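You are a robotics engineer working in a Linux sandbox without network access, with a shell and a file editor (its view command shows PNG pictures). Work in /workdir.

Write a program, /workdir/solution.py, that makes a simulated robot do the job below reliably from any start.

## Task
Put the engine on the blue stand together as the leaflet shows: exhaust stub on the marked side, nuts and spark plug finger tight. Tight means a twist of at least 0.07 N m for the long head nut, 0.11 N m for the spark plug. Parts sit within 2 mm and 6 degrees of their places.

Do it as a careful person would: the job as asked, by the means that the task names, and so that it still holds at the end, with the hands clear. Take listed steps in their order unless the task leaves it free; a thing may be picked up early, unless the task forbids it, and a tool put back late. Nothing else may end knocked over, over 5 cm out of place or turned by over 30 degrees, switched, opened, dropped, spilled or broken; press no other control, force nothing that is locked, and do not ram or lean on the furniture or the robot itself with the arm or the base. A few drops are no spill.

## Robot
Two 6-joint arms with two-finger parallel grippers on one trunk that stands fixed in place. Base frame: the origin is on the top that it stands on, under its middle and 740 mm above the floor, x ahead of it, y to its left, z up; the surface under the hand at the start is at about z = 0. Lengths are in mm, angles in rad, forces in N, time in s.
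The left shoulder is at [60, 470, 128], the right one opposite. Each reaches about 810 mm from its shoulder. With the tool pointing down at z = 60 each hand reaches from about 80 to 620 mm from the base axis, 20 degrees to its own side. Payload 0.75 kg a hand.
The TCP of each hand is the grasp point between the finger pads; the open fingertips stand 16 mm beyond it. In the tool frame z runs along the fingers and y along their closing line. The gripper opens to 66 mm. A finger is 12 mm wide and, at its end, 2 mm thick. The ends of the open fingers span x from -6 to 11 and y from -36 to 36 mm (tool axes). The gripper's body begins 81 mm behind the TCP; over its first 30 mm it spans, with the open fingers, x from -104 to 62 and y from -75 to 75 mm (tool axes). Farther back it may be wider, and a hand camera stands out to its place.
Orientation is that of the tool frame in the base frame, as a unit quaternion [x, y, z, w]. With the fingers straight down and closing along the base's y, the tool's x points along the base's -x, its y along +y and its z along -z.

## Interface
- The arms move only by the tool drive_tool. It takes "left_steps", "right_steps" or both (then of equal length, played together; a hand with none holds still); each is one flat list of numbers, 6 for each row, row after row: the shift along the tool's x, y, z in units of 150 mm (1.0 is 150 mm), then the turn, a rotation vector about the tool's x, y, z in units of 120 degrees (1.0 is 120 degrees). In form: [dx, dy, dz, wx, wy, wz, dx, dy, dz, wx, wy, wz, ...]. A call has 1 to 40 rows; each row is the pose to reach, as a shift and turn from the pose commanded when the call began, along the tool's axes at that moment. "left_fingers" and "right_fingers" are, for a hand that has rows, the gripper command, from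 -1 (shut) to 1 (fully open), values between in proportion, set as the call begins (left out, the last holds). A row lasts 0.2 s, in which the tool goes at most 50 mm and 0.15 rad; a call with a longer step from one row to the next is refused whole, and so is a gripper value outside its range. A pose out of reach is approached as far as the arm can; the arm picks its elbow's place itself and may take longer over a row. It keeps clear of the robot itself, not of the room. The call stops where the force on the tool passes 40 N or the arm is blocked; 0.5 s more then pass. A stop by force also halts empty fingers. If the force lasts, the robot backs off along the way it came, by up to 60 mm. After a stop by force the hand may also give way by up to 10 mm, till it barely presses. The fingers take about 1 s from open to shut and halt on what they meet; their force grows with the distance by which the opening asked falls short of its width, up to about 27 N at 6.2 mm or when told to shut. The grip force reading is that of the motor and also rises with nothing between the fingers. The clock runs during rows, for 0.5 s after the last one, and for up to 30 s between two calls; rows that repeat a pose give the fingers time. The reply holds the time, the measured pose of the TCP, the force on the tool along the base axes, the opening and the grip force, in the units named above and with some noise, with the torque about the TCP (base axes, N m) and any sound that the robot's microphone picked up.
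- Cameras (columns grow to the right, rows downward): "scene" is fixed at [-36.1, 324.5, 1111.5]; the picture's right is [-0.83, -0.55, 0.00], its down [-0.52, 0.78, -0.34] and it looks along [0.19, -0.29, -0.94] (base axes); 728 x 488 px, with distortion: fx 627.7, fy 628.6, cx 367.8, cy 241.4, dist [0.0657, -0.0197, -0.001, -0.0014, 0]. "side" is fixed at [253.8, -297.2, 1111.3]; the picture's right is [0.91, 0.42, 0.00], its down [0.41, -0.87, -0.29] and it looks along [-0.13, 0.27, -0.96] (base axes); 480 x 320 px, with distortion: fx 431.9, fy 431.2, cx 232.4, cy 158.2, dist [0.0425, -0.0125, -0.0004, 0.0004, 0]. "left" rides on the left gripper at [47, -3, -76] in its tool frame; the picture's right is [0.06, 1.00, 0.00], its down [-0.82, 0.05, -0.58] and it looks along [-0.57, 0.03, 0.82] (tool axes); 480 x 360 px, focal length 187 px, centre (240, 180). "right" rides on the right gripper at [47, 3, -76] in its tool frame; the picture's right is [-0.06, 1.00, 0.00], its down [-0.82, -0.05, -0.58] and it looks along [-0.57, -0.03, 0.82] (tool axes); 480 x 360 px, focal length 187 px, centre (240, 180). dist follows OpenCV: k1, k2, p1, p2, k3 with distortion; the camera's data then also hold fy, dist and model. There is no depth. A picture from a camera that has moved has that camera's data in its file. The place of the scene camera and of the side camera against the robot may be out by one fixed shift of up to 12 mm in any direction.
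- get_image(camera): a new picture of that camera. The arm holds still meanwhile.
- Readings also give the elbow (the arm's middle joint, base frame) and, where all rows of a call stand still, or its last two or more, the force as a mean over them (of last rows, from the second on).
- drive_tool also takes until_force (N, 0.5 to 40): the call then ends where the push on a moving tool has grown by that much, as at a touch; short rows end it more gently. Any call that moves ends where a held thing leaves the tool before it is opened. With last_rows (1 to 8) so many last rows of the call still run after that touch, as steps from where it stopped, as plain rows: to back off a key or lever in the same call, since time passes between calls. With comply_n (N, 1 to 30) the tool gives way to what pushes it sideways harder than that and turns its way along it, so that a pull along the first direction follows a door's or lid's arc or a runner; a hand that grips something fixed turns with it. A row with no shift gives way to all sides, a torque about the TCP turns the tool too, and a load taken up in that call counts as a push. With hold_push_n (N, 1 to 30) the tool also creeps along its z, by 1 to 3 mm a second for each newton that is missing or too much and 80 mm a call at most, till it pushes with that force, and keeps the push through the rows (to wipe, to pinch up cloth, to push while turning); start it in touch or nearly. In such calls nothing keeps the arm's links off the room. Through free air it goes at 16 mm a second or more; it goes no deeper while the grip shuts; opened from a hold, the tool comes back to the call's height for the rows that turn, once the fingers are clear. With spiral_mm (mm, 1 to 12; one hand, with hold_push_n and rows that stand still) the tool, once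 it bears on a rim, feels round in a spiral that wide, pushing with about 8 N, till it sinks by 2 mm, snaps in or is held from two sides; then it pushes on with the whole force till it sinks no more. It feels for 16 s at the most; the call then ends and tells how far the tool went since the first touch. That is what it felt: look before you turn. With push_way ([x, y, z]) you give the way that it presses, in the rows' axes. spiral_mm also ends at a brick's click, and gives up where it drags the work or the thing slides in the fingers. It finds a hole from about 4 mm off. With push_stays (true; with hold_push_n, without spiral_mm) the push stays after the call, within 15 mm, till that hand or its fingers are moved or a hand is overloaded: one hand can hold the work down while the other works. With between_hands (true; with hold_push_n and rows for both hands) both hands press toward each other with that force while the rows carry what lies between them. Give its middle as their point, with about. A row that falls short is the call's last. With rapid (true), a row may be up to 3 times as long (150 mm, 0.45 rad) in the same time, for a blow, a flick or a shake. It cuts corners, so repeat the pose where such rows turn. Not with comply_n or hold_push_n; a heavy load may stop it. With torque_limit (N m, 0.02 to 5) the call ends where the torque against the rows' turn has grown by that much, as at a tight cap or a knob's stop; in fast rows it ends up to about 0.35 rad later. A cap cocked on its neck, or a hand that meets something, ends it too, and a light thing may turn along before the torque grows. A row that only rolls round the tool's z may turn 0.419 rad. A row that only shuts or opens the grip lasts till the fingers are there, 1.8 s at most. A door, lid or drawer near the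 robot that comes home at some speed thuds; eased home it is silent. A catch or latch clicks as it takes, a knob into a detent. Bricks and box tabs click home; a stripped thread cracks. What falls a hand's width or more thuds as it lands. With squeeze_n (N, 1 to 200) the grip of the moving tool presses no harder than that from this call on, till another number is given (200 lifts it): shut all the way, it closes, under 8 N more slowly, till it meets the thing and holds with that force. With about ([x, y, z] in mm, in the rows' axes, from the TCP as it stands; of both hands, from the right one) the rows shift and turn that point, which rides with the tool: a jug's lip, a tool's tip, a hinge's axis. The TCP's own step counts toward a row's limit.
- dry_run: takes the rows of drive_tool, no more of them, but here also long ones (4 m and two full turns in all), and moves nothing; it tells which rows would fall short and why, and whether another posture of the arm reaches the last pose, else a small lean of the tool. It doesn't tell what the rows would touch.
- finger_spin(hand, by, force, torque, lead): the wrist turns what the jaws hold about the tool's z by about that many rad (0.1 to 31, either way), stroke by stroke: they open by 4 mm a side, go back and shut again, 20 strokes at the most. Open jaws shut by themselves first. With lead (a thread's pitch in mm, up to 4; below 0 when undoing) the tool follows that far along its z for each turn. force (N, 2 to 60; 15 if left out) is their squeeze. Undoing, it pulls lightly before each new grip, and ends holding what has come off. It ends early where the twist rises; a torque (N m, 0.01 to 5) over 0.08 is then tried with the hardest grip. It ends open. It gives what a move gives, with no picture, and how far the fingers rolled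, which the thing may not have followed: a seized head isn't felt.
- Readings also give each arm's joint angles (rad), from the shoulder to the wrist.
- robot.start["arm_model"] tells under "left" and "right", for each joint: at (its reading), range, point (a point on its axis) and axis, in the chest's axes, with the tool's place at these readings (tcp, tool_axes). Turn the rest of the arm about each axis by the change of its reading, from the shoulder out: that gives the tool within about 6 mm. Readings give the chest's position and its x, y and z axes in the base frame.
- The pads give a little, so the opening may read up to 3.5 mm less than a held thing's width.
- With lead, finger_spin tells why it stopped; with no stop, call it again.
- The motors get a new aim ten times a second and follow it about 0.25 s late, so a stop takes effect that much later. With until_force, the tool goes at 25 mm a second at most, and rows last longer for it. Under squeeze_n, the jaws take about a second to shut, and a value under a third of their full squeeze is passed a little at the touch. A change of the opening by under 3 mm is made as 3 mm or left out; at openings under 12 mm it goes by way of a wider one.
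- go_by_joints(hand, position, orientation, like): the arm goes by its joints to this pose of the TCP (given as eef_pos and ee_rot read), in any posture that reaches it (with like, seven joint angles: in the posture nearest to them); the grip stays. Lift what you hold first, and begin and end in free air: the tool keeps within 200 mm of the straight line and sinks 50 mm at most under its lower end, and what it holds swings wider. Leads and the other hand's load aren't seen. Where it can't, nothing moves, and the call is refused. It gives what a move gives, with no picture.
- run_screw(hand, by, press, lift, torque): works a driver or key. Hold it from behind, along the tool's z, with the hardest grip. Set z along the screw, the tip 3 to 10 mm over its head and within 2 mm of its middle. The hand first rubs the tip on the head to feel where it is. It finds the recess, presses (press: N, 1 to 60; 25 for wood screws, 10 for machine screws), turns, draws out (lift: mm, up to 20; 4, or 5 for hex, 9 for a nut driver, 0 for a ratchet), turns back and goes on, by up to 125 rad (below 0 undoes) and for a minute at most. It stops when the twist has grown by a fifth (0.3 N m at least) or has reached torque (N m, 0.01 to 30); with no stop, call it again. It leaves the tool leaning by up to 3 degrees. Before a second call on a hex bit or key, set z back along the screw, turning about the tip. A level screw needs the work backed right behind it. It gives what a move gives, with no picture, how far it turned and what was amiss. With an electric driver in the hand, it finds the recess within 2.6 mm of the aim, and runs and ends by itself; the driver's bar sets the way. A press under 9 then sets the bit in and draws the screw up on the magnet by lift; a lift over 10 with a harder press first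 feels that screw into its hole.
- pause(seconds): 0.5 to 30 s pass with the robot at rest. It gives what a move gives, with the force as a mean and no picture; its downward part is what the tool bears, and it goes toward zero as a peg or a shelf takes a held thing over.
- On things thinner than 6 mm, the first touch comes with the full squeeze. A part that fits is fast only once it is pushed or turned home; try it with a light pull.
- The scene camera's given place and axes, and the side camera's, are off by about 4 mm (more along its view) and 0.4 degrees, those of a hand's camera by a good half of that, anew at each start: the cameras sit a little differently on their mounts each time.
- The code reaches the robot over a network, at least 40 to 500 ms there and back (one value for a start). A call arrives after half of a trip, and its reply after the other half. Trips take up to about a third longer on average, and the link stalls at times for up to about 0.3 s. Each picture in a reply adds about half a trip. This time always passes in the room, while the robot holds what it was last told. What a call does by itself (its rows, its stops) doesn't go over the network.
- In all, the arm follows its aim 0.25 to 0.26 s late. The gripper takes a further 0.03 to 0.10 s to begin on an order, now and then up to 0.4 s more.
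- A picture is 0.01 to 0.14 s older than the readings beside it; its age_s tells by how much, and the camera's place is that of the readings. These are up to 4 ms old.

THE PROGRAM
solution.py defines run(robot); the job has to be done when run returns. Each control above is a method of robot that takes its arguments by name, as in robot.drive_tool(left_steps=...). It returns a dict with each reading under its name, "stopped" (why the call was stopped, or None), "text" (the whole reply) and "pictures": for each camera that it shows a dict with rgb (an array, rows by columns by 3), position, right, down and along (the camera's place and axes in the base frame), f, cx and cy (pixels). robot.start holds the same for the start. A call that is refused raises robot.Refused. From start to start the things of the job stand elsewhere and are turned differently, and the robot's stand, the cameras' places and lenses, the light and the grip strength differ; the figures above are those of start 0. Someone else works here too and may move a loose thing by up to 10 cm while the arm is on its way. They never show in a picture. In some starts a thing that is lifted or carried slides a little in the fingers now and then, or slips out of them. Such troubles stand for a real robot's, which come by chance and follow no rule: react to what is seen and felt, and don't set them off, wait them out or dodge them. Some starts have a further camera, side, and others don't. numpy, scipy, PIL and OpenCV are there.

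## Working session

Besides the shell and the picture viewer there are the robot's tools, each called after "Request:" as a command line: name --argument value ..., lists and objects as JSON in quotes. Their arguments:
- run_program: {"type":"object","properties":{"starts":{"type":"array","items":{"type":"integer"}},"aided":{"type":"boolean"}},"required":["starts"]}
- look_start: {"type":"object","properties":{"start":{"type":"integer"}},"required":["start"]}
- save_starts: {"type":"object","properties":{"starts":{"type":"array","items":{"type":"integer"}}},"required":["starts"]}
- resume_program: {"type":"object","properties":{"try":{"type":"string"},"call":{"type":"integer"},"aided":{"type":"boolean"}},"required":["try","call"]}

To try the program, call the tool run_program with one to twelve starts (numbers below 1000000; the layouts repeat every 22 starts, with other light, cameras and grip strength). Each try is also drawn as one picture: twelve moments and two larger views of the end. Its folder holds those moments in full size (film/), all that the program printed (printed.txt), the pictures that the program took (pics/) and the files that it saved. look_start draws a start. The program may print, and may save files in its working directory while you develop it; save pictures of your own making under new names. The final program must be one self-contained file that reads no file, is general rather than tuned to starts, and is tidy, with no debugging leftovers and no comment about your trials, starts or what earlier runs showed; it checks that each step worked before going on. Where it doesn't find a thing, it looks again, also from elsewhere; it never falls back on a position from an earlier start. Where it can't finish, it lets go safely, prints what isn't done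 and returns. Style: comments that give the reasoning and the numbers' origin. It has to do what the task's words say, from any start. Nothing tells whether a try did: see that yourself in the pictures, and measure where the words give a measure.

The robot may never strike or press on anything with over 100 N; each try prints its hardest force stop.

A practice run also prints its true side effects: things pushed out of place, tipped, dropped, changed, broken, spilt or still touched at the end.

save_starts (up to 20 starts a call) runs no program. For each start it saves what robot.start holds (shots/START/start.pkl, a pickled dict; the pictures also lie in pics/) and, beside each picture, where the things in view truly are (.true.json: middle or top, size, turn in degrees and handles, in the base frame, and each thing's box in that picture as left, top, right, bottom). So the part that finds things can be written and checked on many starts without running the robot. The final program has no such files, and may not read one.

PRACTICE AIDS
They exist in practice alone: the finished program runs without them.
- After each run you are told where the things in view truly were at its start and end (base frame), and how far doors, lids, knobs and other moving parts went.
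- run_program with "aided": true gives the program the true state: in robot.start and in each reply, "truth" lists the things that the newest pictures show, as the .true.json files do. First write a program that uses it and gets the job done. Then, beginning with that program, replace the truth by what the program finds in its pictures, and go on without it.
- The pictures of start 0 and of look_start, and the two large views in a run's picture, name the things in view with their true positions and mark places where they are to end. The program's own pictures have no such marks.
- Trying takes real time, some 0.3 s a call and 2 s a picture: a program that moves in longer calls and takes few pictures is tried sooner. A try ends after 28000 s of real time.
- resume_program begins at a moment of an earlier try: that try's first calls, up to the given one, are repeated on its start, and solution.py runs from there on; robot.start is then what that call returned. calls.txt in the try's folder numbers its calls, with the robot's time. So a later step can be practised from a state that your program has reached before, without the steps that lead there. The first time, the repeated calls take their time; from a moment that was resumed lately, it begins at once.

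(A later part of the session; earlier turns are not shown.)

Request:
run_program --starts '[330,331,332,335,337,339,342,344,345,346,349,350]'

```text
start 330: the program ran to its end; ended at 1682 s after 843 calls; force stops 0; side effects: none; picture: runs/037_start330/film.png
truly, at the start (base frame, mm): base gasket middle [99.0, 252.0, 22.0], turned -100.0 degrees; cylinder middle [280.0, 133.0, 39.0], turned -79.0 degrees; head gasket middle [80.0, 149.0, 22.0], turned -100.0 degrees; cylinder head middle [206.0, 376.0, 11.0], turned -98.0 degrees; head washer middle [91.0, -152.0, 22.0], turned -70.0 degrees; head washer middle [108.0, -199.0, 22.0], turned -70.0 degrees; head washer middle [141.0, -293.0, 22.0], turned -70.0 degrees; long head nut middle [138.0, -135.0, 22.0], turned -70.0 degrees; long head nut middle [155.0, -182.0, 22.0], turned -70.0 degrees; long head nut middle [172.0, -230.0, 22.0], turned -70.0 degrees; long head nut middle [188.0, -277.0, 22.0], turned -70.0 degrees; spark plug middle [89.0, -296.0, 52.0], turned -70.0 degrees; engine leaflet middle [512.0, 214.0, 133.0], turned -86.0 degrees
truly, at the end (base frame, mm): cylinder middle [195.0, 20.0, 148.0], turned -90.0 degrees; cylinder head middle [200.0, 20.0, 199.0], turned 89.0 degrees; head washer middle [224.0, -4.0, 211.0], turned -144.0 degrees; head washer middle [176.0, -3.0, 211.0], turned -128.0 degrees; head washer middle [224.0, 44.0, 211.0], turned -158.0 degrees; head washer middle [176.0, 44.0, 211.0], turned 172.0 degrees; long head nut middle [224.0, 44.0, 221.0], turned 151.0 degrees; long head nut middle [176.0, -4.0, 221.0], turned -173.0 degrees; long head nut middle [176.0, 44.0, 221.0], turned 172.0 degrees; long head nut middle [224.0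, -4.0, 221.0], turned 161.0 degrees; spark plug middle [200.0, 20.0, 234.0], turned 178.0 degrees; engine leaflet middle [512.0, 214.0, 133.0], turned -86.0 degrees
#843 The engine is together.
#843 calls 843 robot s 1681.5 real s 3394 cpu 269 rss 224

start 331: the program ran to its end; ended at 1804 s after 839 calls; force stops 0; side effects: none; picture: runs/037_start331/film.png
truly, at the start (base frame, mm): dowel sleeve middle [-5.0, -169.0, 20.0], turned -71.0 degrees; dowel sleeve middle [12.0, -216.0, 20.0], turned -71.0 degrees; base gasket middle [76.0, 259.0, 22.0], turned -107.0 degrees; cylinder middle [208.0, 195.0, 39.0], turned -75.0 degrees; head gasket middle [45.0, 160.0, 22.0], turned -107.0 degrees; cylinder head middle [242.0, 375.0, 11.0], turned -90.0 degrees; head washer middle [42.0, -152.0, 22.0], turned -71.0 degrees; head washer middle [59.0, -199.0, 22.0], turned -71.0 degrees; head washer middle [75.0, -246.0, 22.0], turned -71.0 degrees; head washer middle [92.0, -294.0, 22.0], turned -71.0 degrees; long head nut middle [90.0, -135.0, 22.0], turned -71.0 degrees; long head nut middle [106.0, -183.0, 22.0], turned -71.0 degrees; long head nut middle [123.0, -230.0, 22.0], turned -71.0 degrees; long head nut middle [139.0, -277.0, 22.0], turned -71.0 degrees; spark plug middle [40.0, -296.0, 52.0], turned -71.0 degrees; engine leaflet middle [462.0, 282.0, 133.0], turned -105.0 degrees
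truly, at the end (base frame, mm): cylinder middle [195.0, 20.0, 148.0], turned -90.0 degrees; cylinder head middle [201.0, 21.0, 199.0], turned 90.0 degrees; head washer middle [223.0, -4.0, 211.0], turned -159.0 degrees; head washer middle [176.0, 44.0, 211.0], turned -120.0 degrees; head washer middle [176.0, -4.0, 211.0], turned -179.0 degrees; long head nut middle [224.0, 44.0, 221.0], turned -130.0 degrees; long head nut middle [176.0, 44.0, 221.0], turned -109.0 degrees; long head nut middle [176.0, -4.0, 221.0], turned -178.0 degrees; long head nut middle [224.0, -4.0, 221.0], turned 160.0 degrees; spark plug middle [201.0, 21.0, 234.0], turned 165.0 degrees; engine leaflet middle [462.0, 282.0, 133.0], turned -105.0 degrees; engine parts board middle [70.0, -224.0, 14.0], turned -71.0 degrees
#130 Could not put on a cylinder: the cylinder is not where it was.
#839 The engine is together.
#839 calls 839 robot s 1804.1 real s 3416 cpu 291 rss 318

start 332: the program ran to its end; ended at 1558 s after 896 calls; force stops 0; side effects: none; picture: runs/037_start332/film.png
truly, at the start (base frame, mm): dowel sleeve middle [108.0, -119.0, 20.0], turned -114.0 degrees; dowel sleeve middle [88.0, -165.0, 20.0], turned -114.0 degrees; base gasket middle [44.0, 230.0, 22.0], turned -85.0 degrees; cylinder middle [194.0, 194.0, 39.0], turned -65.0 degrees; head gasket middle [52.0, 127.0, 22.0], turned -85.0 degrees; cylinder head middle [226.0, 323.0, 11.0], turned -124.0 degrees; head washer middle [154.0, -139.0, 22.0], turned -114.0 degrees; head washer middle [134.0, -185.0, 22.0], turned -114.0 degrees; head washer middle [114.0, -231.0, 22.0], turned -114.0 degrees; head washer middle [94.0, -276.0, 22.0], turned -114.0 degrees; long head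 nut middle [199.0, -159.0, 22.0], turned -114.0 degrees; long head nut middle [179.0, -205.0, 22.0], turned -114.0 degrees; long head nut middle [159.0, -251.0, 22.0], turned -114.0 degrees; long head nut middle [139.0, -296.0, 22.0], turned -114.0 degrees; spark plug middle [54.0, -243.0, 52.0], turned -114.0 degrees; engine leaflet middle [439.0, 254.0, 133.0], turned -91.0 degrees
truly, at the end (base frame, mm): cylinder middle [195.0, 20.0, 148.0], turned -91.0 degrees; cylinder head middle [199.0, 21.0, 199.0], turned -90.0 degrees; head washer middle [176.0, -4.0, 211.0], turned -86.0 degrees; head washer middle [224.0, -4.0, 211.0], turned 112.0 degrees; head washer middle [176.0, 44.0, 211.0], turned 129.0 degrees; long head nut middle [224.0, 44.0, 221.0], turned 104.0 degrees; long head nut middle [176.0, -4.0, 221.0], turned 72.0 degrees; long head nut middle [176.0, 44.0, 221.0], turned 110.0 degrees; long head nut middle [224.0, -4.0, 221.0], turned 73.0 degrees; spark plug middle [199.0, 21.0, 234.0], turned 169.0 degrees; engine leaflet middle [439.0, 254.0, 133.0], turned -91.0 degrees; engine parts board middle [126.0, -215.0, 14.0], turned -113.0 degrees
#896 The engine is together.
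#896 calls 896 robot s 1557.7 real s 3332 cpu 284 rss 224

start 335: the program ran to its end; ended at 1464 s after 844 calls; force stops 0; side effects: none; picture: runs/037_start335/film.png
truly, at the start (base frame, mm): dowel sleeve middle [128.0, -98.0, 20.0], turned -97.0 degrees; dowel sleeve middle [121.0, -148.0, 20.0], turned -97.0 degrees; base gasket middle [85.0, 282.0, 22.0], turned -103.0 degrees; cylinder middle [216.0, 233.0, 39.0], turned -61.0 degrees; head gasket middle [62.0, 181.0, 22.0], turned -103.0 degrees; cylinder head middle [258.0, 378.0, 11.0], turned -94.0 degrees; head washer middle [178.0, -105.0, 22.0], turned -97.0 degrees; head washer middle [171.0, -154.0, 22.0], turned -97.0 degrees; head washer middle [165.0, -204.0, 22.0], turned -97.0 degrees; head washer middle [158.0, -253.0, 22.0], turned -97.0 degrees; long head nut middle [227.0, -111.0, 22.0], turned -97.0 degrees; long head nut middle [221.0, -161.0, 22.0], turned -97.0 degrees; long head nut middle [214.0, -210.0, 22.0], turned -97.0 degrees; long head nut middle [208.0, -260.0, 22.0], turned -97.0 degrees; spark plug middle [110.0, -232.0, 52.0], turned -97.0 degrees; engine parts board middle [173.0, -180.0, 14.0], turned -97.0 degrees
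truly, at the end (base frame, mm): cylinder middle [195.0, 20.0, 148.0], turned -90.0 degrees; cylinder head middle [199.0, 20.0, 199.0], turned 90.0 degrees; head washer middle [224.0, -4.0, 211.0], turned 61.0 degrees; head washer middle [176.0, 44.0, 211.0], turned 125.0 degrees; head washer middle [176.0, -3.0, 211.0], turned 134.0 degrees; head washer middle [224.0, 45.0, 211.0], turned 117.0 degrees; long head nut middle [224.0, -4.0, 221.0], turned 163.0 degrees; long head nut middle [224.0, 44.0, 221.0], turned 102.0 degrees; long head nut middle [176.0, -4.0, 221.0], turned 113.0 degrees; long head nut middle [176.0, 44.0, 221.0], turned 59.0 degrees; spark plug middle [199.0, 20.0, 234.0], turned 134.0 degrees; engine parts board middle [171.0, -185.0, 14.0], turned -97.0 degrees; engine leaflet middle [470.0, 279.0, 133.0], turned -84.0 degrees
#844 The engine is together.
#844 calls 844 robot s 1464.0 real s 3151 cpu 313 rss 224

start 337: the program ran to its end; ended at 1710 s after 877 calls; force stops 0; side effects: none; picture: runs/037_start337/film.png
truly, at the start (base frame, mm): base gasket middle [86.0, 249.0, 22.0], turned -90.0 degrees; cylinder middle [229.0, 219.0, 39.0], turned -58.0 degrees; head gasket middle [86.0, 145.0, 22.0], turned -90.0 degrees; cylinder head middle [245.0, 354.0, 11.0], turned -82.0 degrees; head washer middle [120.0, -160.0, 22.0], turned -84.0 degrees; head washer middle [125.0, -210.0, 22.0], turned -84.0 degrees; head washer middle [130.0, -260.0, 22.0], turned -84.0 degrees; head washer middle [135.0, -309.0, 22.0], turned -84.0 degrees; long head nut middle [170.0, -155.0, 22.0], turned -84.0 degrees; long head nut middle [175.0, -205.0, 22.0], turned -84.0 degrees; long head nut middle [180.0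, -255.0, 22.0], turned -84.0 degrees; long head nut middle [185.0, -304.0, 22.0], turned -84.0 degrees; spark plug middle [84.0, -299.0, 52.0], turned -84.0 degrees; engine parts board middle [133.0, -234.0, 14.0], turned -84.0 degrees; engine leaflet middle [438.0, 243.0, 133.0], turned -86.0 degrees
truly, at the end (base frame, mm): cylinder middle [195.0, 20.0, 148.0], turned -91.0 degrees; cylinder head middle [199.0, 20.0, 199.0], turned -90.0 degrees; head washer middle [176.0, 44.0, 211.0], turned 172.0 degrees; head washer middle [223.0, 44.0, 211.0], turned 117.0 degrees; head washer middle [176.0, -3.0, 211.0], turned 179.0 degrees; long head nut middle [224.0, -4.0, 221.0], turned 160.0 degrees; long head nut middle [224.0, 44.0, 221.0], turned 45.0 degrees; long head nut middle [176.0, -4.0, 221.0], turned 55.0 degrees; long head nut middle [176.0, 44.0, 221.0], turned 172.0 degrees; spark plug middle [199.0, 20.0, 234.0], turned -163.0 degrees; engine leaflet middle [438.0, 243.0, 133.0], turned -86.0 degrees; engine parts board middle [130.0, -240.0, 14.0], turned -84.0 degrees
#877 The engine is together.
#877 calls 877 robot s 1710.3 real s 3433 cpu 293 rss 223

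start 339: the program ran to its end; ended at 1693 s after 829 calls; force stops 0; side effects: none; picture: runs/037_start339/film.png
truly, at the start (base frame, mm): dowel sleeve middle [87.0, -145.0, 20.0], turned -105.0 degrees; base gasket middle [91.0, 254.0, 22.0], turned -105.0 degrees; cylinder middle [270.0, 212.0, 39.0], turned -68.0 degrees; head gasket middle [64.0, 154.0, 22.0], turned -105.0 degrees; cylinder head middle [217.0, 349.0, 11.0], turned -67.0 degrees; head washer middle [136.0, -158.0, 22.0], turned -105.0 degrees; head washer middle [123.0, -206.0, 22.0], turned -105.0 degrees; head washer middle [110.0, -254.0, 22.0], turned -105.0 degrees; head washer middle [98.0, -303.0, 22.0], turned -105.0 degrees; long head nut middle [184.0, -170.0, 22.0], turned -105.0 degrees; long head nut middle [171.0, -219.0, 22.0], turned -105.0 degrees; long head nut middle [159.0, -267.0, 22.0], turned -105.0 degrees; long head nut middle [146.0, -315.0, 22.0], turned -105.0 degrees; spark plug middle [53.0, -276.0, 52.0], turned -105.0 degrees; engine leaflet middle [451.0, 291.0, 133.0], turned -89.0 degrees; engine parts board middle [122.0, -232.0, 14.0], turned -105.0 degrees
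truly, at the end (base frame, mm): cylinder middle [195.0, 20.0, 148.0], turned -90.0 degrees; cylinder head middle [200.0, 21.0, 199.0], turned -90.0 degrees; head washer middle [224.0, 45.0, 211.0], turned -108.0 degrees; head washer middle [175.0, 44.0, 211.0], turned 118.0 degrees; head washer middle [176.0, -3.0, 211.0], turned -138.0 degrees; head washer middle [224.0, -4.0, 211.0], turned 96.0 degrees; long head nut middle [176.0, -4.0, 221.0], turned 114.0 degrees; long head nut middle [224.0, 44.0, 221.0], turned 105.0 degrees; long head nut middle [176.0, 44.0, 221.0], turned 154.0 degrees; long head nut middle [224.0, -4.0, 221.0], turned 110.0 degrees; spark plug middle [200.0, 21.0, 234.0], turned 180.0 degrees; engine leaflet middle [451.0, 291.0, 133.0], turned -89.0 degrees; engine parts board middle [117.0, -237.0, 14.0], turned -103.0 degrees
#740 Could not put on a plug: no free way for the right arm.
#829 The engine is together.
#829 calls 829 robot s 1692.7 real s 3318 cpu 269 rss 224

start 342: the program ran to its end; ended at 1447 s after 829 calls; force stops 0; side effects: none; picture: runs/037_start342/film.png
truly, at the start (base frame, mm): dowel sleeve middle [103.0, -118.0, 20.0], turned -74.0 degrees; dowel sleeve middle [116.0, -166.0, 20.0], turned -74.0 degrees; base gasket middle [15.0, 292.0, 22.0], turned -92.0 degrees; cylinder middle [256.0, 237.0, 39.0], turned -85.0 degrees; head gasket middle [12.0, 188.0, 22.0], turned -92.0 degrees; cylinder head middle [246.0, 357.0, 11.0], turned -68.0 degrees; head washer middle [151.0, -104.0, 22.0], turned -74.0 degrees; head washer middle [165.0, -152.0, 22.0], turned -74.0 degrees; head washer middle [178.0, -200.0, 22.0], turned -74.0 degrees; head washer middle [192.0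, -249.0, 22.0], turned -74.0 degrees; long head nut middle [199.0, -91.0, 22.0], turned -74.0 degrees; long head nut middle [213.0, -139.0, 22.0], turned -74.0 degrees; long head nut middle [226.0, -187.0, 22.0], turned -74.0 degrees; long head nut middle [240.0, -235.0, 22.0], turned -74.0 degrees; spark plug middle [140.0, -248.0, 52.0], turned -74.0 degrees; engine parts board middle [176.0, -175.0, 14.0], turned -74.0 degrees
truly, at the end (base frame, mm): cylinder middle [195.0, 20.0, 148.0], turned -90.0 degrees; cylinder head middle [201.0, 21.0, 199.0], turned -90.0 degrees; head washer middle [176.0, 44.0, 211.0], turned -77.0 degrees; head washer middle [224.0, 44.0, 211.0], turned -84.0 degrees; head washer middle [176.0, -4.0, 211.0], turned -68.0 degrees; head washer middle [224.0, -5.0, 211.0], turned -140.0 degrees; long head nut middle [224.0, -4.0, 221.0], turned -139.0 degrees; long head nut middle [176.0, -4.0, 221.0], turned 79.0 degrees; long head nut middle [224.0, 44.0, 221.0], turned -14.0 degrees; long head nut middle [176.0, 44.0, 221.0], turned 52.0 degrees; spark plug middle [201.0, 21.0, 234.0], turned 149.0 degrees; engine parts board middle [172.0, -179.0, 14.0], turned -73.0 degrees; engine leaflet middle [478.0, 212.0, 133.0], turned -88.0 degrees
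#829 The engine is together.
#829 calls 829 robot s 1446.8 real s 3159 cpu 323 rss 223

start 344: the program ran to its end; ended at 1717 s after 824 calls; force stops 0; side effects: none; picture: runs/037_start344/film.png
truly, at the start (base frame, mm): dowel sleeve middle [136.0, -136.0, 20.0], turned -124.0 degrees; dowel sleeve middle [108.0, -178.0, 20.0], turned -124.0 degrees; base gasket middle [67.0, 250.0, 22.0], turned -110.0 degrees; cylinder middle [204.0, 133.0, 39.0], turned -114.0 degrees; head gasket middle [31.0, 152.0, 22.0], turned -110.0 degrees; cylinder head middle [188.0, 256.0, 11.0], turned -89.0 degrees; head washer middle [178.0, -164.0, 22.0], turned -124.0 degrees; head washer middle [150.0, -206.0, 22.0], turned -124.0 degrees; head washer middle [122.0, -247.0, 22.0], turned -124.0 degrees; head washer middle [94.0, -289.0, 22.0], turned -124.0 degrees; long head nut middle [219.0, -192.0, 22.0], turned -124.0 degrees; long head nut middle [191.0, -233.0, 22.0], turned -124.0 degrees; long head nut middle [163.0, -275.0, 22.0], turned -124.0 degrees; long head nut middle [136.0, -316.0, 22.0], turned -124.0 degrees; spark plug middle [61.0, -248.0, 52.0], turned -124.0 degrees; engine parts board middle [140.0, -229.0, 14.0], turned -124.0 degrees
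truly, at the end (base frame, mm): cylinder middle [195.0, -30.0, 148.0], turned -90.0 degrees; cylinder head middle [200.0, -29.0, 199.0], turned 89.0 degrees; head washer middle [224.0, -6.0, 211.0], turned -111.0 degrees; long head nut middle [224.0, -6.0, 221.0], turned -91.0 degrees; long head nut middle [176.0, -54.0, 221.0], turned -5.0 degrees; long head nut middle [176.0, -6.0, 221.0], turned 56.0 degrees; long head nut middle [224.0, -54.0, 221.0], turned 79.0 degrees; spark plug middle [200.0, -29.0, 234.0], turned -164.0 degrees; engine parts board middle [139.0, -233.0, 14.0], turned -124.0 degrees
#824 The engine is together.
#824 calls 824 robot s 1717.0 real s 3430 cpu 326 rss 229

start 345: the program ran to its end; ended at 1561 s after 857 calls; force stops 1, the hardest at 48 N; side effects: none; picture: runs/037_start345/film.png
truly, at the start (base frame, mm): dowel sleeve middle [148.0, -163.0, 20.0], turned -83.0 degrees; dowel sleeve middle [153.0, -213.0, 20.0], turned -83.0 degrees; base gasket middle [38.0, 302.0, 22.0], turned -104.0 degrees; cylinder middle [196.0, 232.0, 39.0], turned -67.0 degrees; head gasket middle [12.0, 201.0, 22.0], turned -104.0 degrees; cylinder head middle [269.0, 340.0, 11.0], turned -94.0 degrees; head washer middle [197.0, -158.0, 22.0], turned -83.0 degrees; head washer middle [203.0, -207.0, 22.0], turned -83.0 degrees; head washer middle [209.0, -257.0, 22.0], turned -83.0 degrees; head washer middle [214.0, -307.0, 22.0], turned -83.0 degrees; long head nut middle [247.0, -152.0, 22.0], turned -83.0 degrees; long head nut middle [253.0, -201.0, 22.0], turned -83.0 degrees; long head nut middle [258.0, -251.0, 22.0], turned -83.0 degrees; long head nut middle [264.0, -301.0, 22.0], turned -83.0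 degrees; spark plug middle [163.0, -297.0, 52.0], turned -83.0 degrees; engine leaflet middle [471.0, 314.0, 133.0], turned -84.0 degrees
truly, at the end (base frame, mm): cylinder middle [195.0, 20.0, 148.0], turned -90.0 degrees; cylinder head middle [200.0, 20.0, 199.0], turned -90.0 degrees; head washer middle [224.0, 44.0, 211.0], turned -106.0 degrees; head washer middle [176.0, -3.0, 211.0], turned -46.0 degrees; head washer middle [176.0, 44.0, 211.0], turned -99.0 degrees; head washer middle [224.0, -4.0, 211.0], turned 179.0 degrees; long head nut middle [224.0, 44.0, 221.0], turned -134.0 degrees; long head nut middle [176.0, -4.0, 221.0], turned -114.0 degrees; long head nut middle [176.0, 44.0, 221.0], turned -130.0 degrees; long head nut middle [224.0, -4.0, 221.0], turned -140.0 degrees; spark plug middle [200.0, 20.0, 234.0], turned 180.0 degrees; engine leaflet middle [471.0, 314.0, 133.0], turned -84.0 degrees; engine parts board middle [205.0, -237.0, 14.0], turned -82.0 degrees
#857 The engine is together.
#857 calls 857 robot s 1560.7 real s 3347 cpu 298 rss 224

start 346: the program ran to its end; ended at 1423 s after 808 calls; force stops 0; side effects: none; picture: runs/037_start346/film.png
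truly, at the start (base frame, mm): dowel sleeve middle [169.0, -213.0, 20.0], turned -77.0 degrees; dowel sleeve middle [181.0, -262.0, 20.0], turned -77.0 degrees; base gasket middle [48.0, 248.0, 22.0], turned -85.0 degrees; cylinder middle [188.0, 129.0, 39.0], turned -57.0 degrees; head gasket middle [57.0, 144.0, 22.0], turned -85.0 degrees; cylinder head middle [247.0, 282.0, 11.0], turned -99.0 degrees; head washer middle [218.0, -202.0, 22.0], turned -77.0 degrees; head washer middle [229.0, -250.0, 22.0], turned -77.0 degrees; head washer middle [241.0, -299.0, 22.0], turned -77.0 degrees; head washer middle [252.0, -348.0, 22.0], turned -77.0 degrees; long head nut middle [267.0, -190.0, 22.0], turned -77.0 degrees; long head nut middle [278.0, -239.0, 22.0], turned -77.0 degrees; long head nut middle [289.0, -288.0, 22.0], turned -77.0 degrees; long head nut middle [301.0, -336.0, 22.0], turned -77.0 degrees; spark plug middle [200.0, -345.0, 52.0], turned -77.0 degrees; engine parts board middle [240.0, -274.0, 14.0], turned -77.0 degrees
truly, at the end (base frame, mm): cylinder middle [195.0, -80.0, 148.0], turned -90.0 degrees; cylinder head middle [199.0, -80.0, 199.0], turned -91.0 degrees; head washer middle [224.0, -56.0, 211.0], turned 0.0 degrees; head washer middle [175.0, -104.0, 211.0], turned -72.0 degrees; head washer middle [224.0, -104.0, 211.0], turned -1.0 degrees; head washer middle [176.0, -56.0, 211.0], turned 45.0 degrees; long head nut middle [224.0, -56.0, 221.0], turned -61.0 degrees; long head nut middle [176.0, -104.0, 221.0], turned -121.0 degrees; long head nut middle [176.0, -56.0, 221.0], turned 83.0 degrees; long head nut middle [224.0, -104.0, 221.0], turned -38.0 degrees; spark plug middle [199.0, -80.0, 234.0], turned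 -173.0 degrees; engine parts board middle [237.0, -276.0, 14.0], turned -77.0 degrees; engine leaflet middle [463.0, 139.0, 133.0], turned -92.0 degrees
#808 The engine is together.
#808 calls 808 robot s 1423.4 real s 3132 cpu 347 rss 224

start 349: the program ran to its end; ended at 1540 s after 877 calls; force stops 0; side effects: none; picture: runs/037_start349/film.png
truly, at the start (base frame, mm): base gasket middle [17.0, 272.0, 22.0], turned -98.0 degrees; cylinder middle [165.0, 184.0, 39.0], turned -82.0 degrees; head gasket middle [2.0, 169.0, 22.0], turned -98.0 degrees; cylinder head middle [201.0, 296.0, 11.0], turned -95.0 degrees; head washer middle [48.0, -195.0, 22.0], turned -123.0 degrees; head washer middle [21.0, -237.0, 22.0], turned -123.0 degrees; head washer middle [-6.0, -279.0, 22.0], turned -123.0 degrees; long head nut middle [117.0, -180.0, 22.0], turned -123.0 degrees; long head nut middle [90.0, -222.0, 22.0], turned -123.0 degrees; long head nut middle [63.0, -264.0, 22.0], turned -123.0 degrees; long head nut middle [36.0, -306.0, 22.0], turned -123.0 degrees; spark plug middle [-40.0, -240.0, 52.0], turned -123.0 degrees; engine leaflet middle [400.0, 309.0, 133.0], turned -82.0 degrees
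truly, at the end (base frame, mm): cylinder middle [145.0, -30.0, 148.0], turned -90.0 degrees; cylinder head middle [149.0, -30.0, 199.0], turned 90.0 degrees; head washer middle [173.0, -6.0, 211.0], turned -116.0 degrees; head washer middle [126.0, -54.0, 211.0], turned 173.0 degrees; long head nut middle [174.0, -6.0, 221.0], turned -168.0 degrees; long head nut middle [126.0, -54.0, 221.0], turned 168.0 degrees; long head nut middle [126.0, -6.0, 221.0], turned 163.0 degrees; long head nut middle [174.0, -54.0, 221.0], turned 140.0 degrees; spark plug middle [149.0, -30.0, 234.0], turned -150.0 degrees; engine leaflet middle [400.0, 309.0, 133.0], turned -82.0 degrees
#124 Could not put on a cylinder: the cylinder is not where it was.
#187 Could not put on a cylinder: the cylinder is not where it was.
#877 The engine is together.
#877 calls 877 robot s 1539.8 real s 3152 cpu 290 rss 343

start 350: the program ran to its end; ended at 1491 s after 826 calls; force stops 0; side effects: none; picture: runs/037_start350/film.png
truly, at the start (base frame, mm): dowel sleeve middle [105.0, -183.0, 20.0], turned -55.0 degrees; dowel sleeve middle [134.0, -224.0, 20.0], turned -55.0 degrees; base gasket middle [67.0, 271.0, 22.0], turned -105.0 degrees; cylinder middle [190.0, 260.0, 39.0], turned -92.0 degrees; head gasket middle [40.0, 171.0, 22.0], turned -105.0 degrees; cylinder head middle [217.0, 395.0, 11.0], turned -104.0 degrees; head washer middle [147.0, -155.0, 22.0], turned -55.0 degrees; head washer middle [175.0, -196.0, 22.0], turned -55.0 degrees; head washer middle [203.0, -237.0, 22.0], turned -55.0 degrees; head washer middle [232.0, -278.0, 22.0], turned -55.0 degrees; long head nut middle [188.0, -126.0, 22.0], turned -55.0 degrees; long head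 nut middle [216.0, -167.0, 22.0], turned -55.0 degrees; long head nut middle [245.0, -209.0, 22.0], turned -55.0 degrees; long head nut middle [273.0, -250.0, 22.0], turned -55.0 degrees; spark plug middle [182.0, -294.0, 52.0], turned -55.0 degrees; engine leaflet middle [420.0, 313.0, 133.0], turned -95.0 degrees
truly, at the end (base frame, mm): cylinder middle [195.0, 20.0, 148.0], turned -91.0 degrees; cylinder head middle [199.0, 20.0, 199.0], turned -90.0 degrees; head washer middle [176.0, -3.0, 211.0], turned -66.0 degrees; head washer middle [224.0, -4.0, 211.0], turned -158.0 degrees; head washer middle [176.0, 44.0, 211.0], turned -122.0 degrees; long head nut middle [176.0, -4.0, 221.0], turned -169.0 degrees; long head nut middle [224.0, 44.0, 221.0], turned 166.0 degrees; long head nut middle [176.0, 44.0, 221.0], turned 160.0 degrees; long head nut middle [224.0, -4.0, 221.0], turned -20.0 degrees; spark plug middle [199.0, 20.0, 234.0], turned -136.0 degrees; engine leaflet middle [420.0, 313.0, 133.0], turned -95.0 degrees; engine parts board middle [192.0, -216.0, 14.0], turned -55.0 degrees
#826 The engine is together.
#826 calls 826 robot s 1491.2 real s 3108 cpu 316 rss 224
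```

```bash
cd /workdir; cat src/85_screw.py; for s in 330 331 332 335 337 339 342 344 345 346 349 350; do echo "== $s"; grep -h -E "left the tool|thud|crack|would meet|refus|swing|replan" runs/037_start$s/log.txt | cut -c1-220; done
```

```text
# ------------------------------------------------------------------ screwing

@dataclasses.dataclass
class Thread:
    flats: float
    spot: float       # the height on the part that the fingertips come down to
    opening: float    # leaves 3.5 mm a side round the hexagon's corners
    pitch: float
    tight: float      # N m, from the task
    square: float     # the heading, from the tool's, at which the jaws shut narrowest on it


THREADS = {'nut': Thread(11, 5, 20, 1., .07, 30), 'plug': Thread(20.8, 22.5, 30, 1.25, .11, 0)}


def leaning(way, degrees):
    return turn('z', way) @ turn('y', degrees) @ turn('z', -way)


class Screwing:
    """Turns a nut or the plug, which stands on its thread, by strokes of the last joint."""

    def __init__(self, world, hands, name, seat):
        self.world, self.name, self.seat, self.thread = world, name, seat, THREADS[seat.kind]
        stances = [stance for hand in hands for stance in self.stances(hand)]
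        if not stances:
            raise Trouble(f'no hand can turn the {seat.kind}')
        _, self.hand, self.slant, self.first, self.last = max(stances, key=lambda stance: stance[0])
        self.arm, self.misses = self.hand.arm, 0
        # Jaws that lean across the hexagon wedge on it, which feels like a twist: 0.1 N m at 15 degrees and full squeeze.
        self.wedges = lean(self.slant) > 5

    def height(self):
        return (inv(self.world.where('crankcase') @ self.seat.place) @ self.world.where(self.name))[2, 3]

    def reading(self, hand, slant, rolled, rise=0., pad=0.):
        """Joint readings with the fingertips beside the part, pad mm off the tool's axis along its x."""
        spot = shift(*apply(self.world.where(self.name), (0, 0, self.thread.spot + rise))) @ slant @ DOWN
        sign = SIDES[hand.side]
        spot = spot @ turn('z', rolled - sign * hand.reading(spot @ shift(0, 0, -16))[5])
        return np.r_[hand.reading(spot @ shift(-pad, 0, -16))[:5], sign * rolled]

    def stances(self, hand):
        """Merit, hand, slant of the tool and range of the roll, for the least slants that are in reach.

        Near the robot the shoulder can't swing in far enough, so the tool has to lean.
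        """
        room, found = hand.room(self.thread.opening, skip=[self.name, *SIDES]), []
        rolls = np.arange(-170, 171, 10)
        for degrees, way in [(0, 0), *itertools.product(range(2, 25, 2), range(0, 360, 45))]:
            slant = leaning(way, degrees)
            ends = [self.reading(hand, slant, 0, rise) for rise in (-self.height(), 25)]
            if min(map(slack, ends)) < .7 or ends[1][2] < 32:
                continue
            free = [min(room.at(np.r_[q[:5], SIDES[hand.side] * r]) - due for q, due in zip(ends, (0, 8))) > 0 for r in rolls]
            spans = [[r for r, _ in span] for clear, span in itertools.groupby(zip(rolls, free), lambda f: f[1]) if clear]
            span = max(spans, key=len, default=[0])
            if span[-1] - span[0] >= 110:
                merit = (span[-1] - span[0]) / 100 - degrees / 6 + min(2., (ends[0][2] - 25) / 15) + hand.away() / 2
                found.append((merit, hand, slant, span[0], span[-1]))
            if len(found) > 12:
                break
        return found

    def rolled(self):
        return SIDES[self.hand.side] * self.arm.q[5]

    def askew(self):
        """The roll that would lay the pads on two flats."""
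        return wrap(self.thread.square - heading(inv(self.hand.tool() @ DOWN) @ self.world.where(self.name)), 60)

    def start(self):
        """The earliest roll at which the pads lie on two flats, with 10 degrees in hand for a correction."""
        return self.first + 10 + (self.rolled() + self.askew() - self.first - 10) % 60

    def look(self, degrees=5.):
        self.world.loosen(self.name, spread((.1, .1, .3), (.4, .4, degrees)))
        return self.hand.look(self.name, jump=spread((.3, .3, 2), (2, 2, 20)))

    def come(self, rise, pad=0.):
        q = self.reading(self.hand, self.slant, self.rolled() + self.askew(), rise, pad)
        self.arm.drive(paced(self.hand.side, [self.arm.q, q], 4, 4))

    def centre(self, pad=0., allowed=2.):
        """Turning on the spot keeps the hand's place only roughly, and the part sinks as it turns."""
        for _ in range(4):
            miss = apply(inv(self.hand.tool()) @ self.world.where(self.name), (0, 0, self.thread.spot)) - (pad, 0, 16)
            print('   centre', miss, 'askew %.1f height %.2f' % (self.askew(), self.height()))
            if (abs(miss) < (2, allowed, 2)).all() and abs(self.askew()) < 6:
                return
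            if math.hypot(*miss[:2]) > 6:
                # The part may no longer be between the fingers.
                self.hand.lift(25, free=False)
                self.come(22, pad)
                self.look(0)
            self.come(0, pad)
            self.look(0)

    def pinched(self):
        return self.arm.width > self.thread.flats - 3.5

    def missed(self):
        """The fingers have shut on something thinner than the hexagon."""
        self.arm.fingers(self.thread.opening)
        self.misses += 1
        if self.misses > 2 or self.look(20) < .3:
            raise Lost(self.name)
        return False

    def stroke(self, caught):
        """One stroke; gives whether the twist ended it."""
        # Until the thread has caught, a sideways pull makes the part climb off: aim well and press it on.
        self.centre(allowed=2 if caught else 1.2)
        self.arm.fingers(0, relax=True, squeeze=9 if self.wedges else 200)
        if not self.pinched():
            return self.missed()
        if not caught:
            self.hand.lift(-2.5, free=False)
        # The stop comes a quarter of a second late, so go slowly where the seat may be near. A hard twist
        # would squeeze the hexagon out over the pads' edge; the last of it is left to tighten().
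        pace = 23 if self.height() > 1.5 else 10
        got = self.arm.roll(self.last - self.rolled(), pace, torque_limit=.9 * self.thread.tight + .04 * self.wedges)
        stopped = bool(self.arm.stopped) or -self.arm.twist > self.thread.tight + .07
        print('   stroke %.0f twist %.2f width %.1f' % (got, self.arm.twist, self.arm.width), stopped)
        self.arm.fingers(self.thread.opening, relax=True)
        self.world.nudge(self.name, spread((0, 0, -got / 360 * self.thread.pitch), (0, 0, -got)))
        return stopped

    def square_up(self):
        """Lean only about the closing line, and as little as is in reach, so that the pads lie flat on the hexagon."""
        room, part = self.hand.room(self.thread.opening, skip=[self.name, *SIDES]), self.world.where(self.name)
        for degrees, flat in itertools.product(sorted(range(-28, 29, 2), key=abs), range(0, 360, 60)):
            # The twist will have built up some 8 degrees into the turn.
            way = heading(part) - self.thread.square + flat
            slant = leaning(way - 8, degrees)
            q = self.hand.reading(shift(*apply(part, (0, 0, self.thread.spot))) @ slant @ turn('z', way) @ DOWN @ shift(-3.5, 0, -16))
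            roll = SIDES[self.hand.side] * q[5]
            if slack(q) > .7 and room.at(q) > 0 and self.first + 10 < roll < self.last - 30:
                self.arm.roll(roll - self.rolled())
                self.slant = slant
                return self.come(0, 3.5)

    def tighten(self):
        """Turn on in small steps, measuring the twist; gives it, less the wrist's own friction."""
        if self.wedges:
            self.square_up()
        self.arm.roll(-8)
        idle = np.mean([self.step(2) for _ in range(4)])
        self.look(0)
        # With the hexagon in the middle of the pads, both of them bear on a corner.
        self.centre(pad=3.5)
        self.arm.fingers(0, relax=True)
        # Single readings scatter by 0.03 N m, so the mean of four counts.
        twists = [0, 0, 0]
        while len(twists) < 15 and np.mean(twists[-4:]) < 1.7 * self.thread.tight:
            if not self.pinched():
                return self.missed()
            twists.append(self.step(2) - idle)
        print('   tighten idle %.3f' % idle, np.array(twists), self.arm.width)
        self.arm.fingers(self.thread.opening, relax=True)
        self.world.nudge(self.name, spread(0, (0, 0, 3 - len(twists))))
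        return np.mean(twists[-4:])

    def step(self, degrees):
        self.arm.roll(degrees)
        return -self.arm.twist

    def run(self):
        self.arm.fingers(self.thread.opening)
        self.hand.travel(self.reading(self.hand, self.slant, self.first + 30, 35))
        self.look(8)
        self.arm.roll(self.start() - self.rolled())
        self.come(22)
        self.look(0)
        self.come(0)
        self.look(0)
        low = early = jammed = 0
        for count in range(30):
            stopped = self.stroke(caught=count > 1 or self.height() < self.seat.loose - 2)
            if stopped:
                self.look(20)
            self.arm.roll(self.start() - self.rolled())
            self.look()
            # Weak fingers may slip before the stop's twist is reached; then the part just stays low.
            low += self.height() < .4
            # Well over its seat, one stop may be the wrist's own friction.
            early = (early + 1) * stopped
            if stopped and (self.height() < 1.3 or early > 1) or low > 2:
                twist = self.tighten()
                self.look(10)
                print('   twist %.3f height %.2f' % (twist, self.height()))
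                jammed += twist > 1.25 * self.thread.tight
                if self.height() < 1.3 and twist > 1.25 * self.thread.tight:
                    self.come(35)
                    return
                if jammed > 1 or low > 7:
                    break
        raise Trouble(f'the {self.seat.kind} did not come tight')
== 330
== 331
== 332
== 335
== 337
== 339
== 342
   #536 drive_tool: {'torque_limit': 0.10300000000000001} stopped in row 23 (left hand): the held thing left the tool; the commanded pose is now the measured one | 
== 344
== 345
   #520 drive_tool: {'torque_limit': 0.10300000000000001} stopped in row 23 (left hand): the held thing left the tool; the commanded pose is now the measured one | 
== 346
swing 0.48871720321379486 0.765193190172353 1.9443054179079333 8.473347738677454
replan [ 1.83 -0.64 -1.88 -3.24 -9.04  2.91] 0.0
== 349
   #124 drive_tool: {} stopped in row 6 (left hand): the held thing left the tool; the commanded pose is now the measured one | 
== 350
```

```bash
cd /workdir; cat dev/log.sh; grep -n -E "stopped|force" runs/037_start345/log.txt | grep -v -E "fingers|torque_limit|until_force" | cut -c1-300; echo; grep -n "twist 0\|twist False" runs/037_start3*/log.txt | grep -v stroke | awk '{print $1,$3,$5}' | sed 's/runs.037_start//; s/.log.txt//' | tr '\n' ';'
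```

```text
#!/bin/bash
# log.sh RUN/START from to : log lines between two calls, without landmark looks (ALL=1 keeps them)
r=${1%/*}; s=${1#*/}; f=$(printf "/workdir/runs/%03d_start%s/log.txt" $((10#$r)) $s); [ -f $f ] || f=${f/log.txt/printed.txt}
awk -v a=$2 -v b=$3 '{ if (match($0,/^ +#[0-9]+/)) { n=substr($0,RSTART,RLENGTH); gsub(/[ #]/,"",n); c=n+0 } if (c>=a && c<=b) print }' $f | { [ -n "$ALL" ] && cat || grep -v "see . \(crankcase\|cylinder 0.00\|head 0.[5-9]\|board+ 0.[5-9]\|rest+* 0.[5-9]\|leaflet\)"; } | grep -v '^ *\(File\|~\|\^\|raise\|return\|action\)' | sed 's/  */ /g; s/\[ /[/g; s/ \]/]/g; s/; the commanded pose is now the measured one//' | { [ -n "$DQ" ] && cat || sed 's/ dq \[[^]]*\]//'; } | cut -c1-${W:-150}
1052:   #557 drive_tool: {} stopped in row 11 (left hand): the force on the tool passed its limit at 48 N (the readings are from after the stop); the commanded pose is now the measured one | stops so far: 1, the hardest at 48 N

330:921: 0.128 -0.36;330:1091: 0.122 -0.12;330:1218: 0.130 -0.23;330:1354: 0.136 -0.14;330:1553: 0.209 0.48;331:958: 0.120 -0.68;331:1091: 0.093 -0.70;331:1224: 0.128 -0.56;331:1357: 0.123 -0.43;331:1546: 0.194 0.40;332:945: 0.130 -0.75;332:1087: 0.042 -0.36;332:1123: 0.036 -0.38;332:1156: 0.091 -0.57;332:1277: 0.138 -0.38;332:1404: 0.140 -0.33;332:1586: 0.210 0.47;335:946: 0.117 -0.50;335:1098: 0.120 0.00;335:1231: 0.135 -0.24;335:1376: 0.124 -0.10;335:1576: 0.295 0.55;337:984: 0.130 -0.30;337:1131: 0.130 -1.01;337:1267: 0.120 -0.10;337:1441: 0.129 -0.10;337:1620: 0.191 0.51;339:925: 0.124 -0.39;339:1076: 0.153 0.15;339:1203: 0.126 -0.21;339:1342: 0.135 -0.11;339:1523: 0.300 0.56;342:941: 0.139 -0.56;342:1077: 0.098 -0.94;342:1204: 0.125 -0.59;342:1337: 0.137 -0.62;342:1536: 0.216 0.61;344:986: 0.125 -0.70;344:1101: 0.131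 -0.74;344:1228: 0.133 -0.78;344:1343: 0.134 -0.63;344:1506: 0.210 0.60;345:895: 0.124 -0.71;345:1041: 0.071 -0.24;345:1076: 0.031 -0.08;345:1098: 0.112 -0.63;345:1219: 0.121 -0.35;345:1346: 0.122 -0.41;345:1526: 0.199 0.74;346:950: 0.125 -0.79;346:1071: 0.128 -0.64;346:1198: 0.129 -0.76;346:1313: 0.127 -0.56;346:1462: 0.195 0.42;349:1084: 0.123 -0.30;349:1200: 0.132 -0.40;349:1340: 0.121 -0.30;349:1455: 0.126 -0.44;349:1611: 0.289 0.81;350:912: 0.122 -1.19;350:1042: 0.102 -0.20;350:1221: 0.133 -1.11;350:1357: 0.122 -0.27;350:1520: 0.188 0.46;
```

```bash
cd /workdir; bash dev/log.sh 037_start339 728 760 | cut -c1-200
```

```text
dev/log.sh: line 3: 10#037_start339: value too great for base (error token is "10#037_start339")
```

```bash
cd /workdir; W=190 bash dev/log.sh 37/345 500 600; echo ======; W=190 bash dev/log.sh 37/339 728 745
```

```text
 #500 t939 l fingers 0.0 -> 10.6 force 13.4 moved [-0.3 0.1 -0.5]
 stroke 300 twist -0.02 width 11.0 False
 #502 t945 l fingers 20.0 -> 20.0 force 0.2 moved [-0.1 0.6 0.7]
 #504 see l cylinder 0.43 moved [-0.02 0. 0. -0. 0. -0.]
 #504 see l nut 7 0.85 moved [0.01 -0.03 0.07 0.08 0. -0.6]
 centre [-0.48 0.68 0.89] askew 0.6 height 1.10
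 #505 t951 l fingers 0.0 -> 10.6 force 12.7 moved [-0.1 0.7 0.1]
 stroke 300 twist -0.02 width 11.0 False
 #507 t960 l fingers 20.0 -> 20.0 force 0.0 moved [-0.2 0.5 0.]
 #509 see l cylinder 0.43 moved [-0.03 0. 0. -0. 0.01 -0.]
 #509 see l nut 7 0.86 moved [-0. 0.07 0.09 0.03 -0.01 -0.1]
 centre [-0.38 0.17 2.85] askew 0.1 height 0.34
 #510 t966 l n1 by [0.01 0.23 -2.88] miss [0.59 -0.03 0.18] F [2.7 -6.3 2.3]
 #511 see l cylinder 0.53 moved [-0.03 -0. 0. -0. 0.01 0.]
 #511 see l nut 7 0.82 moved [0.04 0.01 -0.03 0.04 0.12 -0.14]
 centre [0.38 0.36 0.29] askew 0.3 height 0.32
 #512 t968 l fingers 0.0 -> 10.8 force 10.8 moved [0.5 1.1 1.1]
 stroke 299 twist -0.03 width 11.2 False
 #514 t978 l fingers 20.0 -> 20.2 force 0.1 moved [0.1 0.7 0.6]
 #516 see l cylinder 0.68 moved [-0.02 -0. 0. -0. 0. 0.]
 #516 see l nut 7 0.81 moved [0.06 -0.01 -0.01 0.06 0.12 -0.94]
 centre [-0.52 0.28 2.77] askew 0.6 height -0.49
 #517 t983 l n1 by [-0.07 0.33 -2.82] miss [-0.23 -0.23 1.72] F [1.2 -2.6 1.8]
 #518 see l cylinder 0.30 moved [0. 0. 0. 0. 0. 0.]
 #518 see l nut 7 0.79 moved [-0.06 0.01 0.12 -0.07 -0.16 0.14]
 centre [-0.59 0.19 1.39] askew -0.0 height -0.42
 #519 t985 l fingers 0.0 -> 10.6 force 11.2 moved [-0.4 -0. 0.1]
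 #520 drive_tool: {'torque_limit': 0.10300000000000001} stopped in row 23 (left hand): the held thing left the tool | 
 stroke 222 twist 0.03 width 0.0 True
 #521 t995 l fingers 20.0 -> 20.0 force 0.2 moved [0.5 0. -0.1]
 #522 see l nut 7 0.77 moved [0.04 0.1 0.39 0.07 0.02 -12.88]
 #524 see l cylinder 0.38 moved [0. 0. 0. 0. 0. 0.]
 #524 see l nut 7 0.72 moved [0.07 -0.01 0.19 -0.02 0.13 4.86]
 #526 t1003 l n3 by [-6.15 -1.54 -5.13] miss [-0.05 -1.76 -3.57] F [-0.3 1.5 0.5]
 #532 see l cylinder 0.54 moved [0.01 -0. -0. -0. -0. -0.]
 #532 see l nut 7 0.75 moved [-0. -0.03 0.12 -0.06 -0.08 1.06]
 centre [-1.34 0.24 -4.71] askew -1.6 height -0.43
 #533 t1010 l n2 by [0.53 1.67 4.62] miss [0.07 1.03 4.08] F [0.5 -2.4 -0.1]
 #534 see l cylinder 0.39 moved [0. 0. 0. 0. 0. 0.]
 #534 see l nut 7 0.78 moved [-0.02 -0.11 0.04 -0.1 -0.12 0.55]
 centre [0.21 -0.57 3.96] askew -0.9 height -0.42
 #535 t1012 l n2 by [0.24 -0.83 -3.95] miss [-0.24 0.23 0.85] F [-0.6 2.7 -1.6]
 #536 see l cylinder 0.58 moved [-0.03 0. 0.01 -0. 0. -0.]
 #536 see l nut 7 0.77 moved [0.01 0.05 0.12 -0.21 0.01 0.28]
 centre [0.13 -0.08 0.71] askew -0.6 height -0.31
 #537 t1014 l fingers 0.0 -> 10.1 force 32.5 moved [-0.1 0. -0.2]
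 tighten idle 0.017 [0. 0. 0. 0.04 0.08 0.04 0.08 0.04 0.02 0.06 0.07 0.03 0.07 0.07 0.11] 10.1
 #550 t1028 l fingers 20.0 -> 20.2 force 0.1 moved [-0. -0. 0.]
 #551 see l cylinder 0.42 moved [-0.02 -0. 0.03 0. 0. -0.]
 #551 see l nut 7 0.84 moved [0.01 0.03 0.09 -0. -0.03 -11.19]
 twist 0.071 height -0.24
 centre [3.73 0.03 0.19] askew -1.1 height -0.24
 #552 t1030 l n1 by [-3. -2.55 0.07] miss [0.9 1.25 -0.97] F [-0.8 5.9 -2.3]
 #553 see l cylinder 0.47 moved [-0. -0. 0. -0. 0. -0.]
 #553 see l nut 7 0.83 moved [-0.01 0.06 -0.03 -0. 0.07 -0.53]
 centre [1.56 -0.24 -0.76] askew -0.1 height -0.28
 #554 t1032 l fingers 0.0 -> 11.0 force 2.1 moved [-0. -0.3 -0.3]
 stroke 287 twist -0.09 width 9.7 False
 #556 t1044 l fingers 20.0 -> 19.6 force 0.0 moved [1.3 1.4 -0.4]
 #557 drive_tool: {} stopped in row 11 (left hand): the force on the tool passed its limit at 48 N (the readings are from after the stop) | stops so far: 1, the hardest at 48 N
 #558 see l nut 7 0.81 moved [-0.08 -0. 0.61 0.05 -0.36 -25.78]
 #560 t1052 l n6 by [22.09 -7. -0.44] miss [4.61 2.5 -3.56] F [-2.1 5.1 -3.1]
 #566 see l cylinder 0.49 moved [0. -0. -0. -0. -0. -0.]
 #566 see l nut 7 0.60 moved [0.04 -0.02 0.27 -0.13 0.42 -0.22]
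 centre [5.28 1.93 -3.59] askew 3.0 height -0.21
 #567 t1060 l n2 by [-5.21 -0.89 3.98] miss [-1.49 -0.81 -1.18] F [2.5 -5.4 2.6]
 #568 see l cylinder 0.39 moved [0. 0. 0. 0. 0. 0.]
 #568 see l nut 7 0.61 moved [0.01 0.03 -0.02 0.04 -0.05 -0.21]
 centre [-1.56 0.05 -1.33] askew -0.8 height -0.23
 #569 t1061 l fingers 0.0 -> 11.0 force 33.2 moved [-0.1 0.1 0.]
 tighten idle 0.048 [0. 0. 0. -0.04 0.01 0.01 0.01 0.04 0.02 0.03 0.02 0.08 0.02 0.03 0.01] 10.1
 #582 t1076 l fingers 20.0 -> 20.2 force 0.2 moved [-0.2 0.7 -0.1]
 #583 see l nut 7 0.83 moved [0.1 0.06 0.19 0.02 -0.02 -12.02]
 twist 0.031 height -0.08
 centre [1.79 -0.68 -1.37] askew -0.8 height -0.08
 #584 t1078 l fingers 0.0 -> 10.8 force 9.3 moved [-0.2 -0.7 0.2]
 stroke 249 twist -0.10 width 11.4 False
 #586 t1087 l fingers 20.0 -> 20.5 force 0.1 moved [-0.2 0.6 -0.2]
 #588 see l cylinder 0.59 moved [-0.03 -0.01 0.04 -0. 0. 0.]
 #588 see l nut 7 0.83 moved [-0.06 0.02 0.12 -0.03 0.02 2.16]
 #590 t1094 l n2 by [4.46 -2.84 -1.29] miss [-0.76 0.64 0.09] F [-1.5 5.2 -2.4]
 #596 see l nut 7 0.76 moved [0.01 -0.1 0.02 -0.1 0.17 -0.01]
 centre [-0.07 0.86 0.53] askew 0.4 height -0.65
 #597 t1102 l fingers 0.0 -> 10.1 force 32.9 moved [0.1 0.7 -0.1]
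 tighten idle 0.066 [0. 0. 0. 0.04 0.03 0.06 0.13 0.12 0.12 0.11 0.11 0.07 0.12 0.1 0.15] 10.3
======
 #734 t1503 l fingers 20.0 -> 20.2 force 0.0 moved [-0.2 -0.7 -0.2]
 #735 see l cylinder 0.82 moved [-0.03 -0.01 0.04 -0. 0. 0.]
 #735 see l nut 9 0.87 moved [0.04 0.08 0.02 -0.07 0.08 -2.8]
 twist 0.135 height -0.11
 #736 t1507 l n9 by [-0.31 -3.75 33.46] miss [1.41 -0.15 -1.06] F [-2.9 6.4 -3.7]
== mark fit plug 14 call 736 t 1507.2 real 2945 cpu 248 00:47:30
plan plug 10 right crankcase [0. 0. 79.5] lean 0 drop 6.2 merit 3.23 slant 35 35 (0, 0, 27)
 #737 t1512 l n16 by [69.9 465.8 86.7] miss [-4.6 0.7 1.9] F [2.1 0.6 1.2]
 #740 t1515 r fingers 30.8 -> 31.3 force 0.1 moved [-1.8 -2. -0.4]
Could not put on a plug: no free way for the right arm.
== trouble Trouble('no free way for the right arm') call 740 File "solution.py", line 1970, in take
 hand.go(shift(0, 0, headroom(world, self.name)) @ grip.before(self.grasp()))
 self.travel(self.reading(T), **options)

== mark fit plug 14 call 741 t 1514.9 real 2960 cpu 250 00:47:45
plan plug 10 right crankcase [0. 0. 79.5] lean 0 drop 6.5 merit 3.06 slant 35 35 (0, 0, 27)
 #742 t1519 r fingers 30.8 -> 31.3 force 0.1 moved [0.1 0. 0.]
 #743 t1523 r n13 by [-168.36 68.76 -225.18] miss [0.66 2.04 0.08] F [-0.2 0.4 1.7]
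 #744 see r plug 10 0.58 moved [0.09 0.07 0.01 0.14 -0.04 0.36]
 #745 t1526 r n7 by [-1.5 -3.1 -64.75] miss [-0.1 1.2 1.05] F [0.4 0.2 1.7]
```

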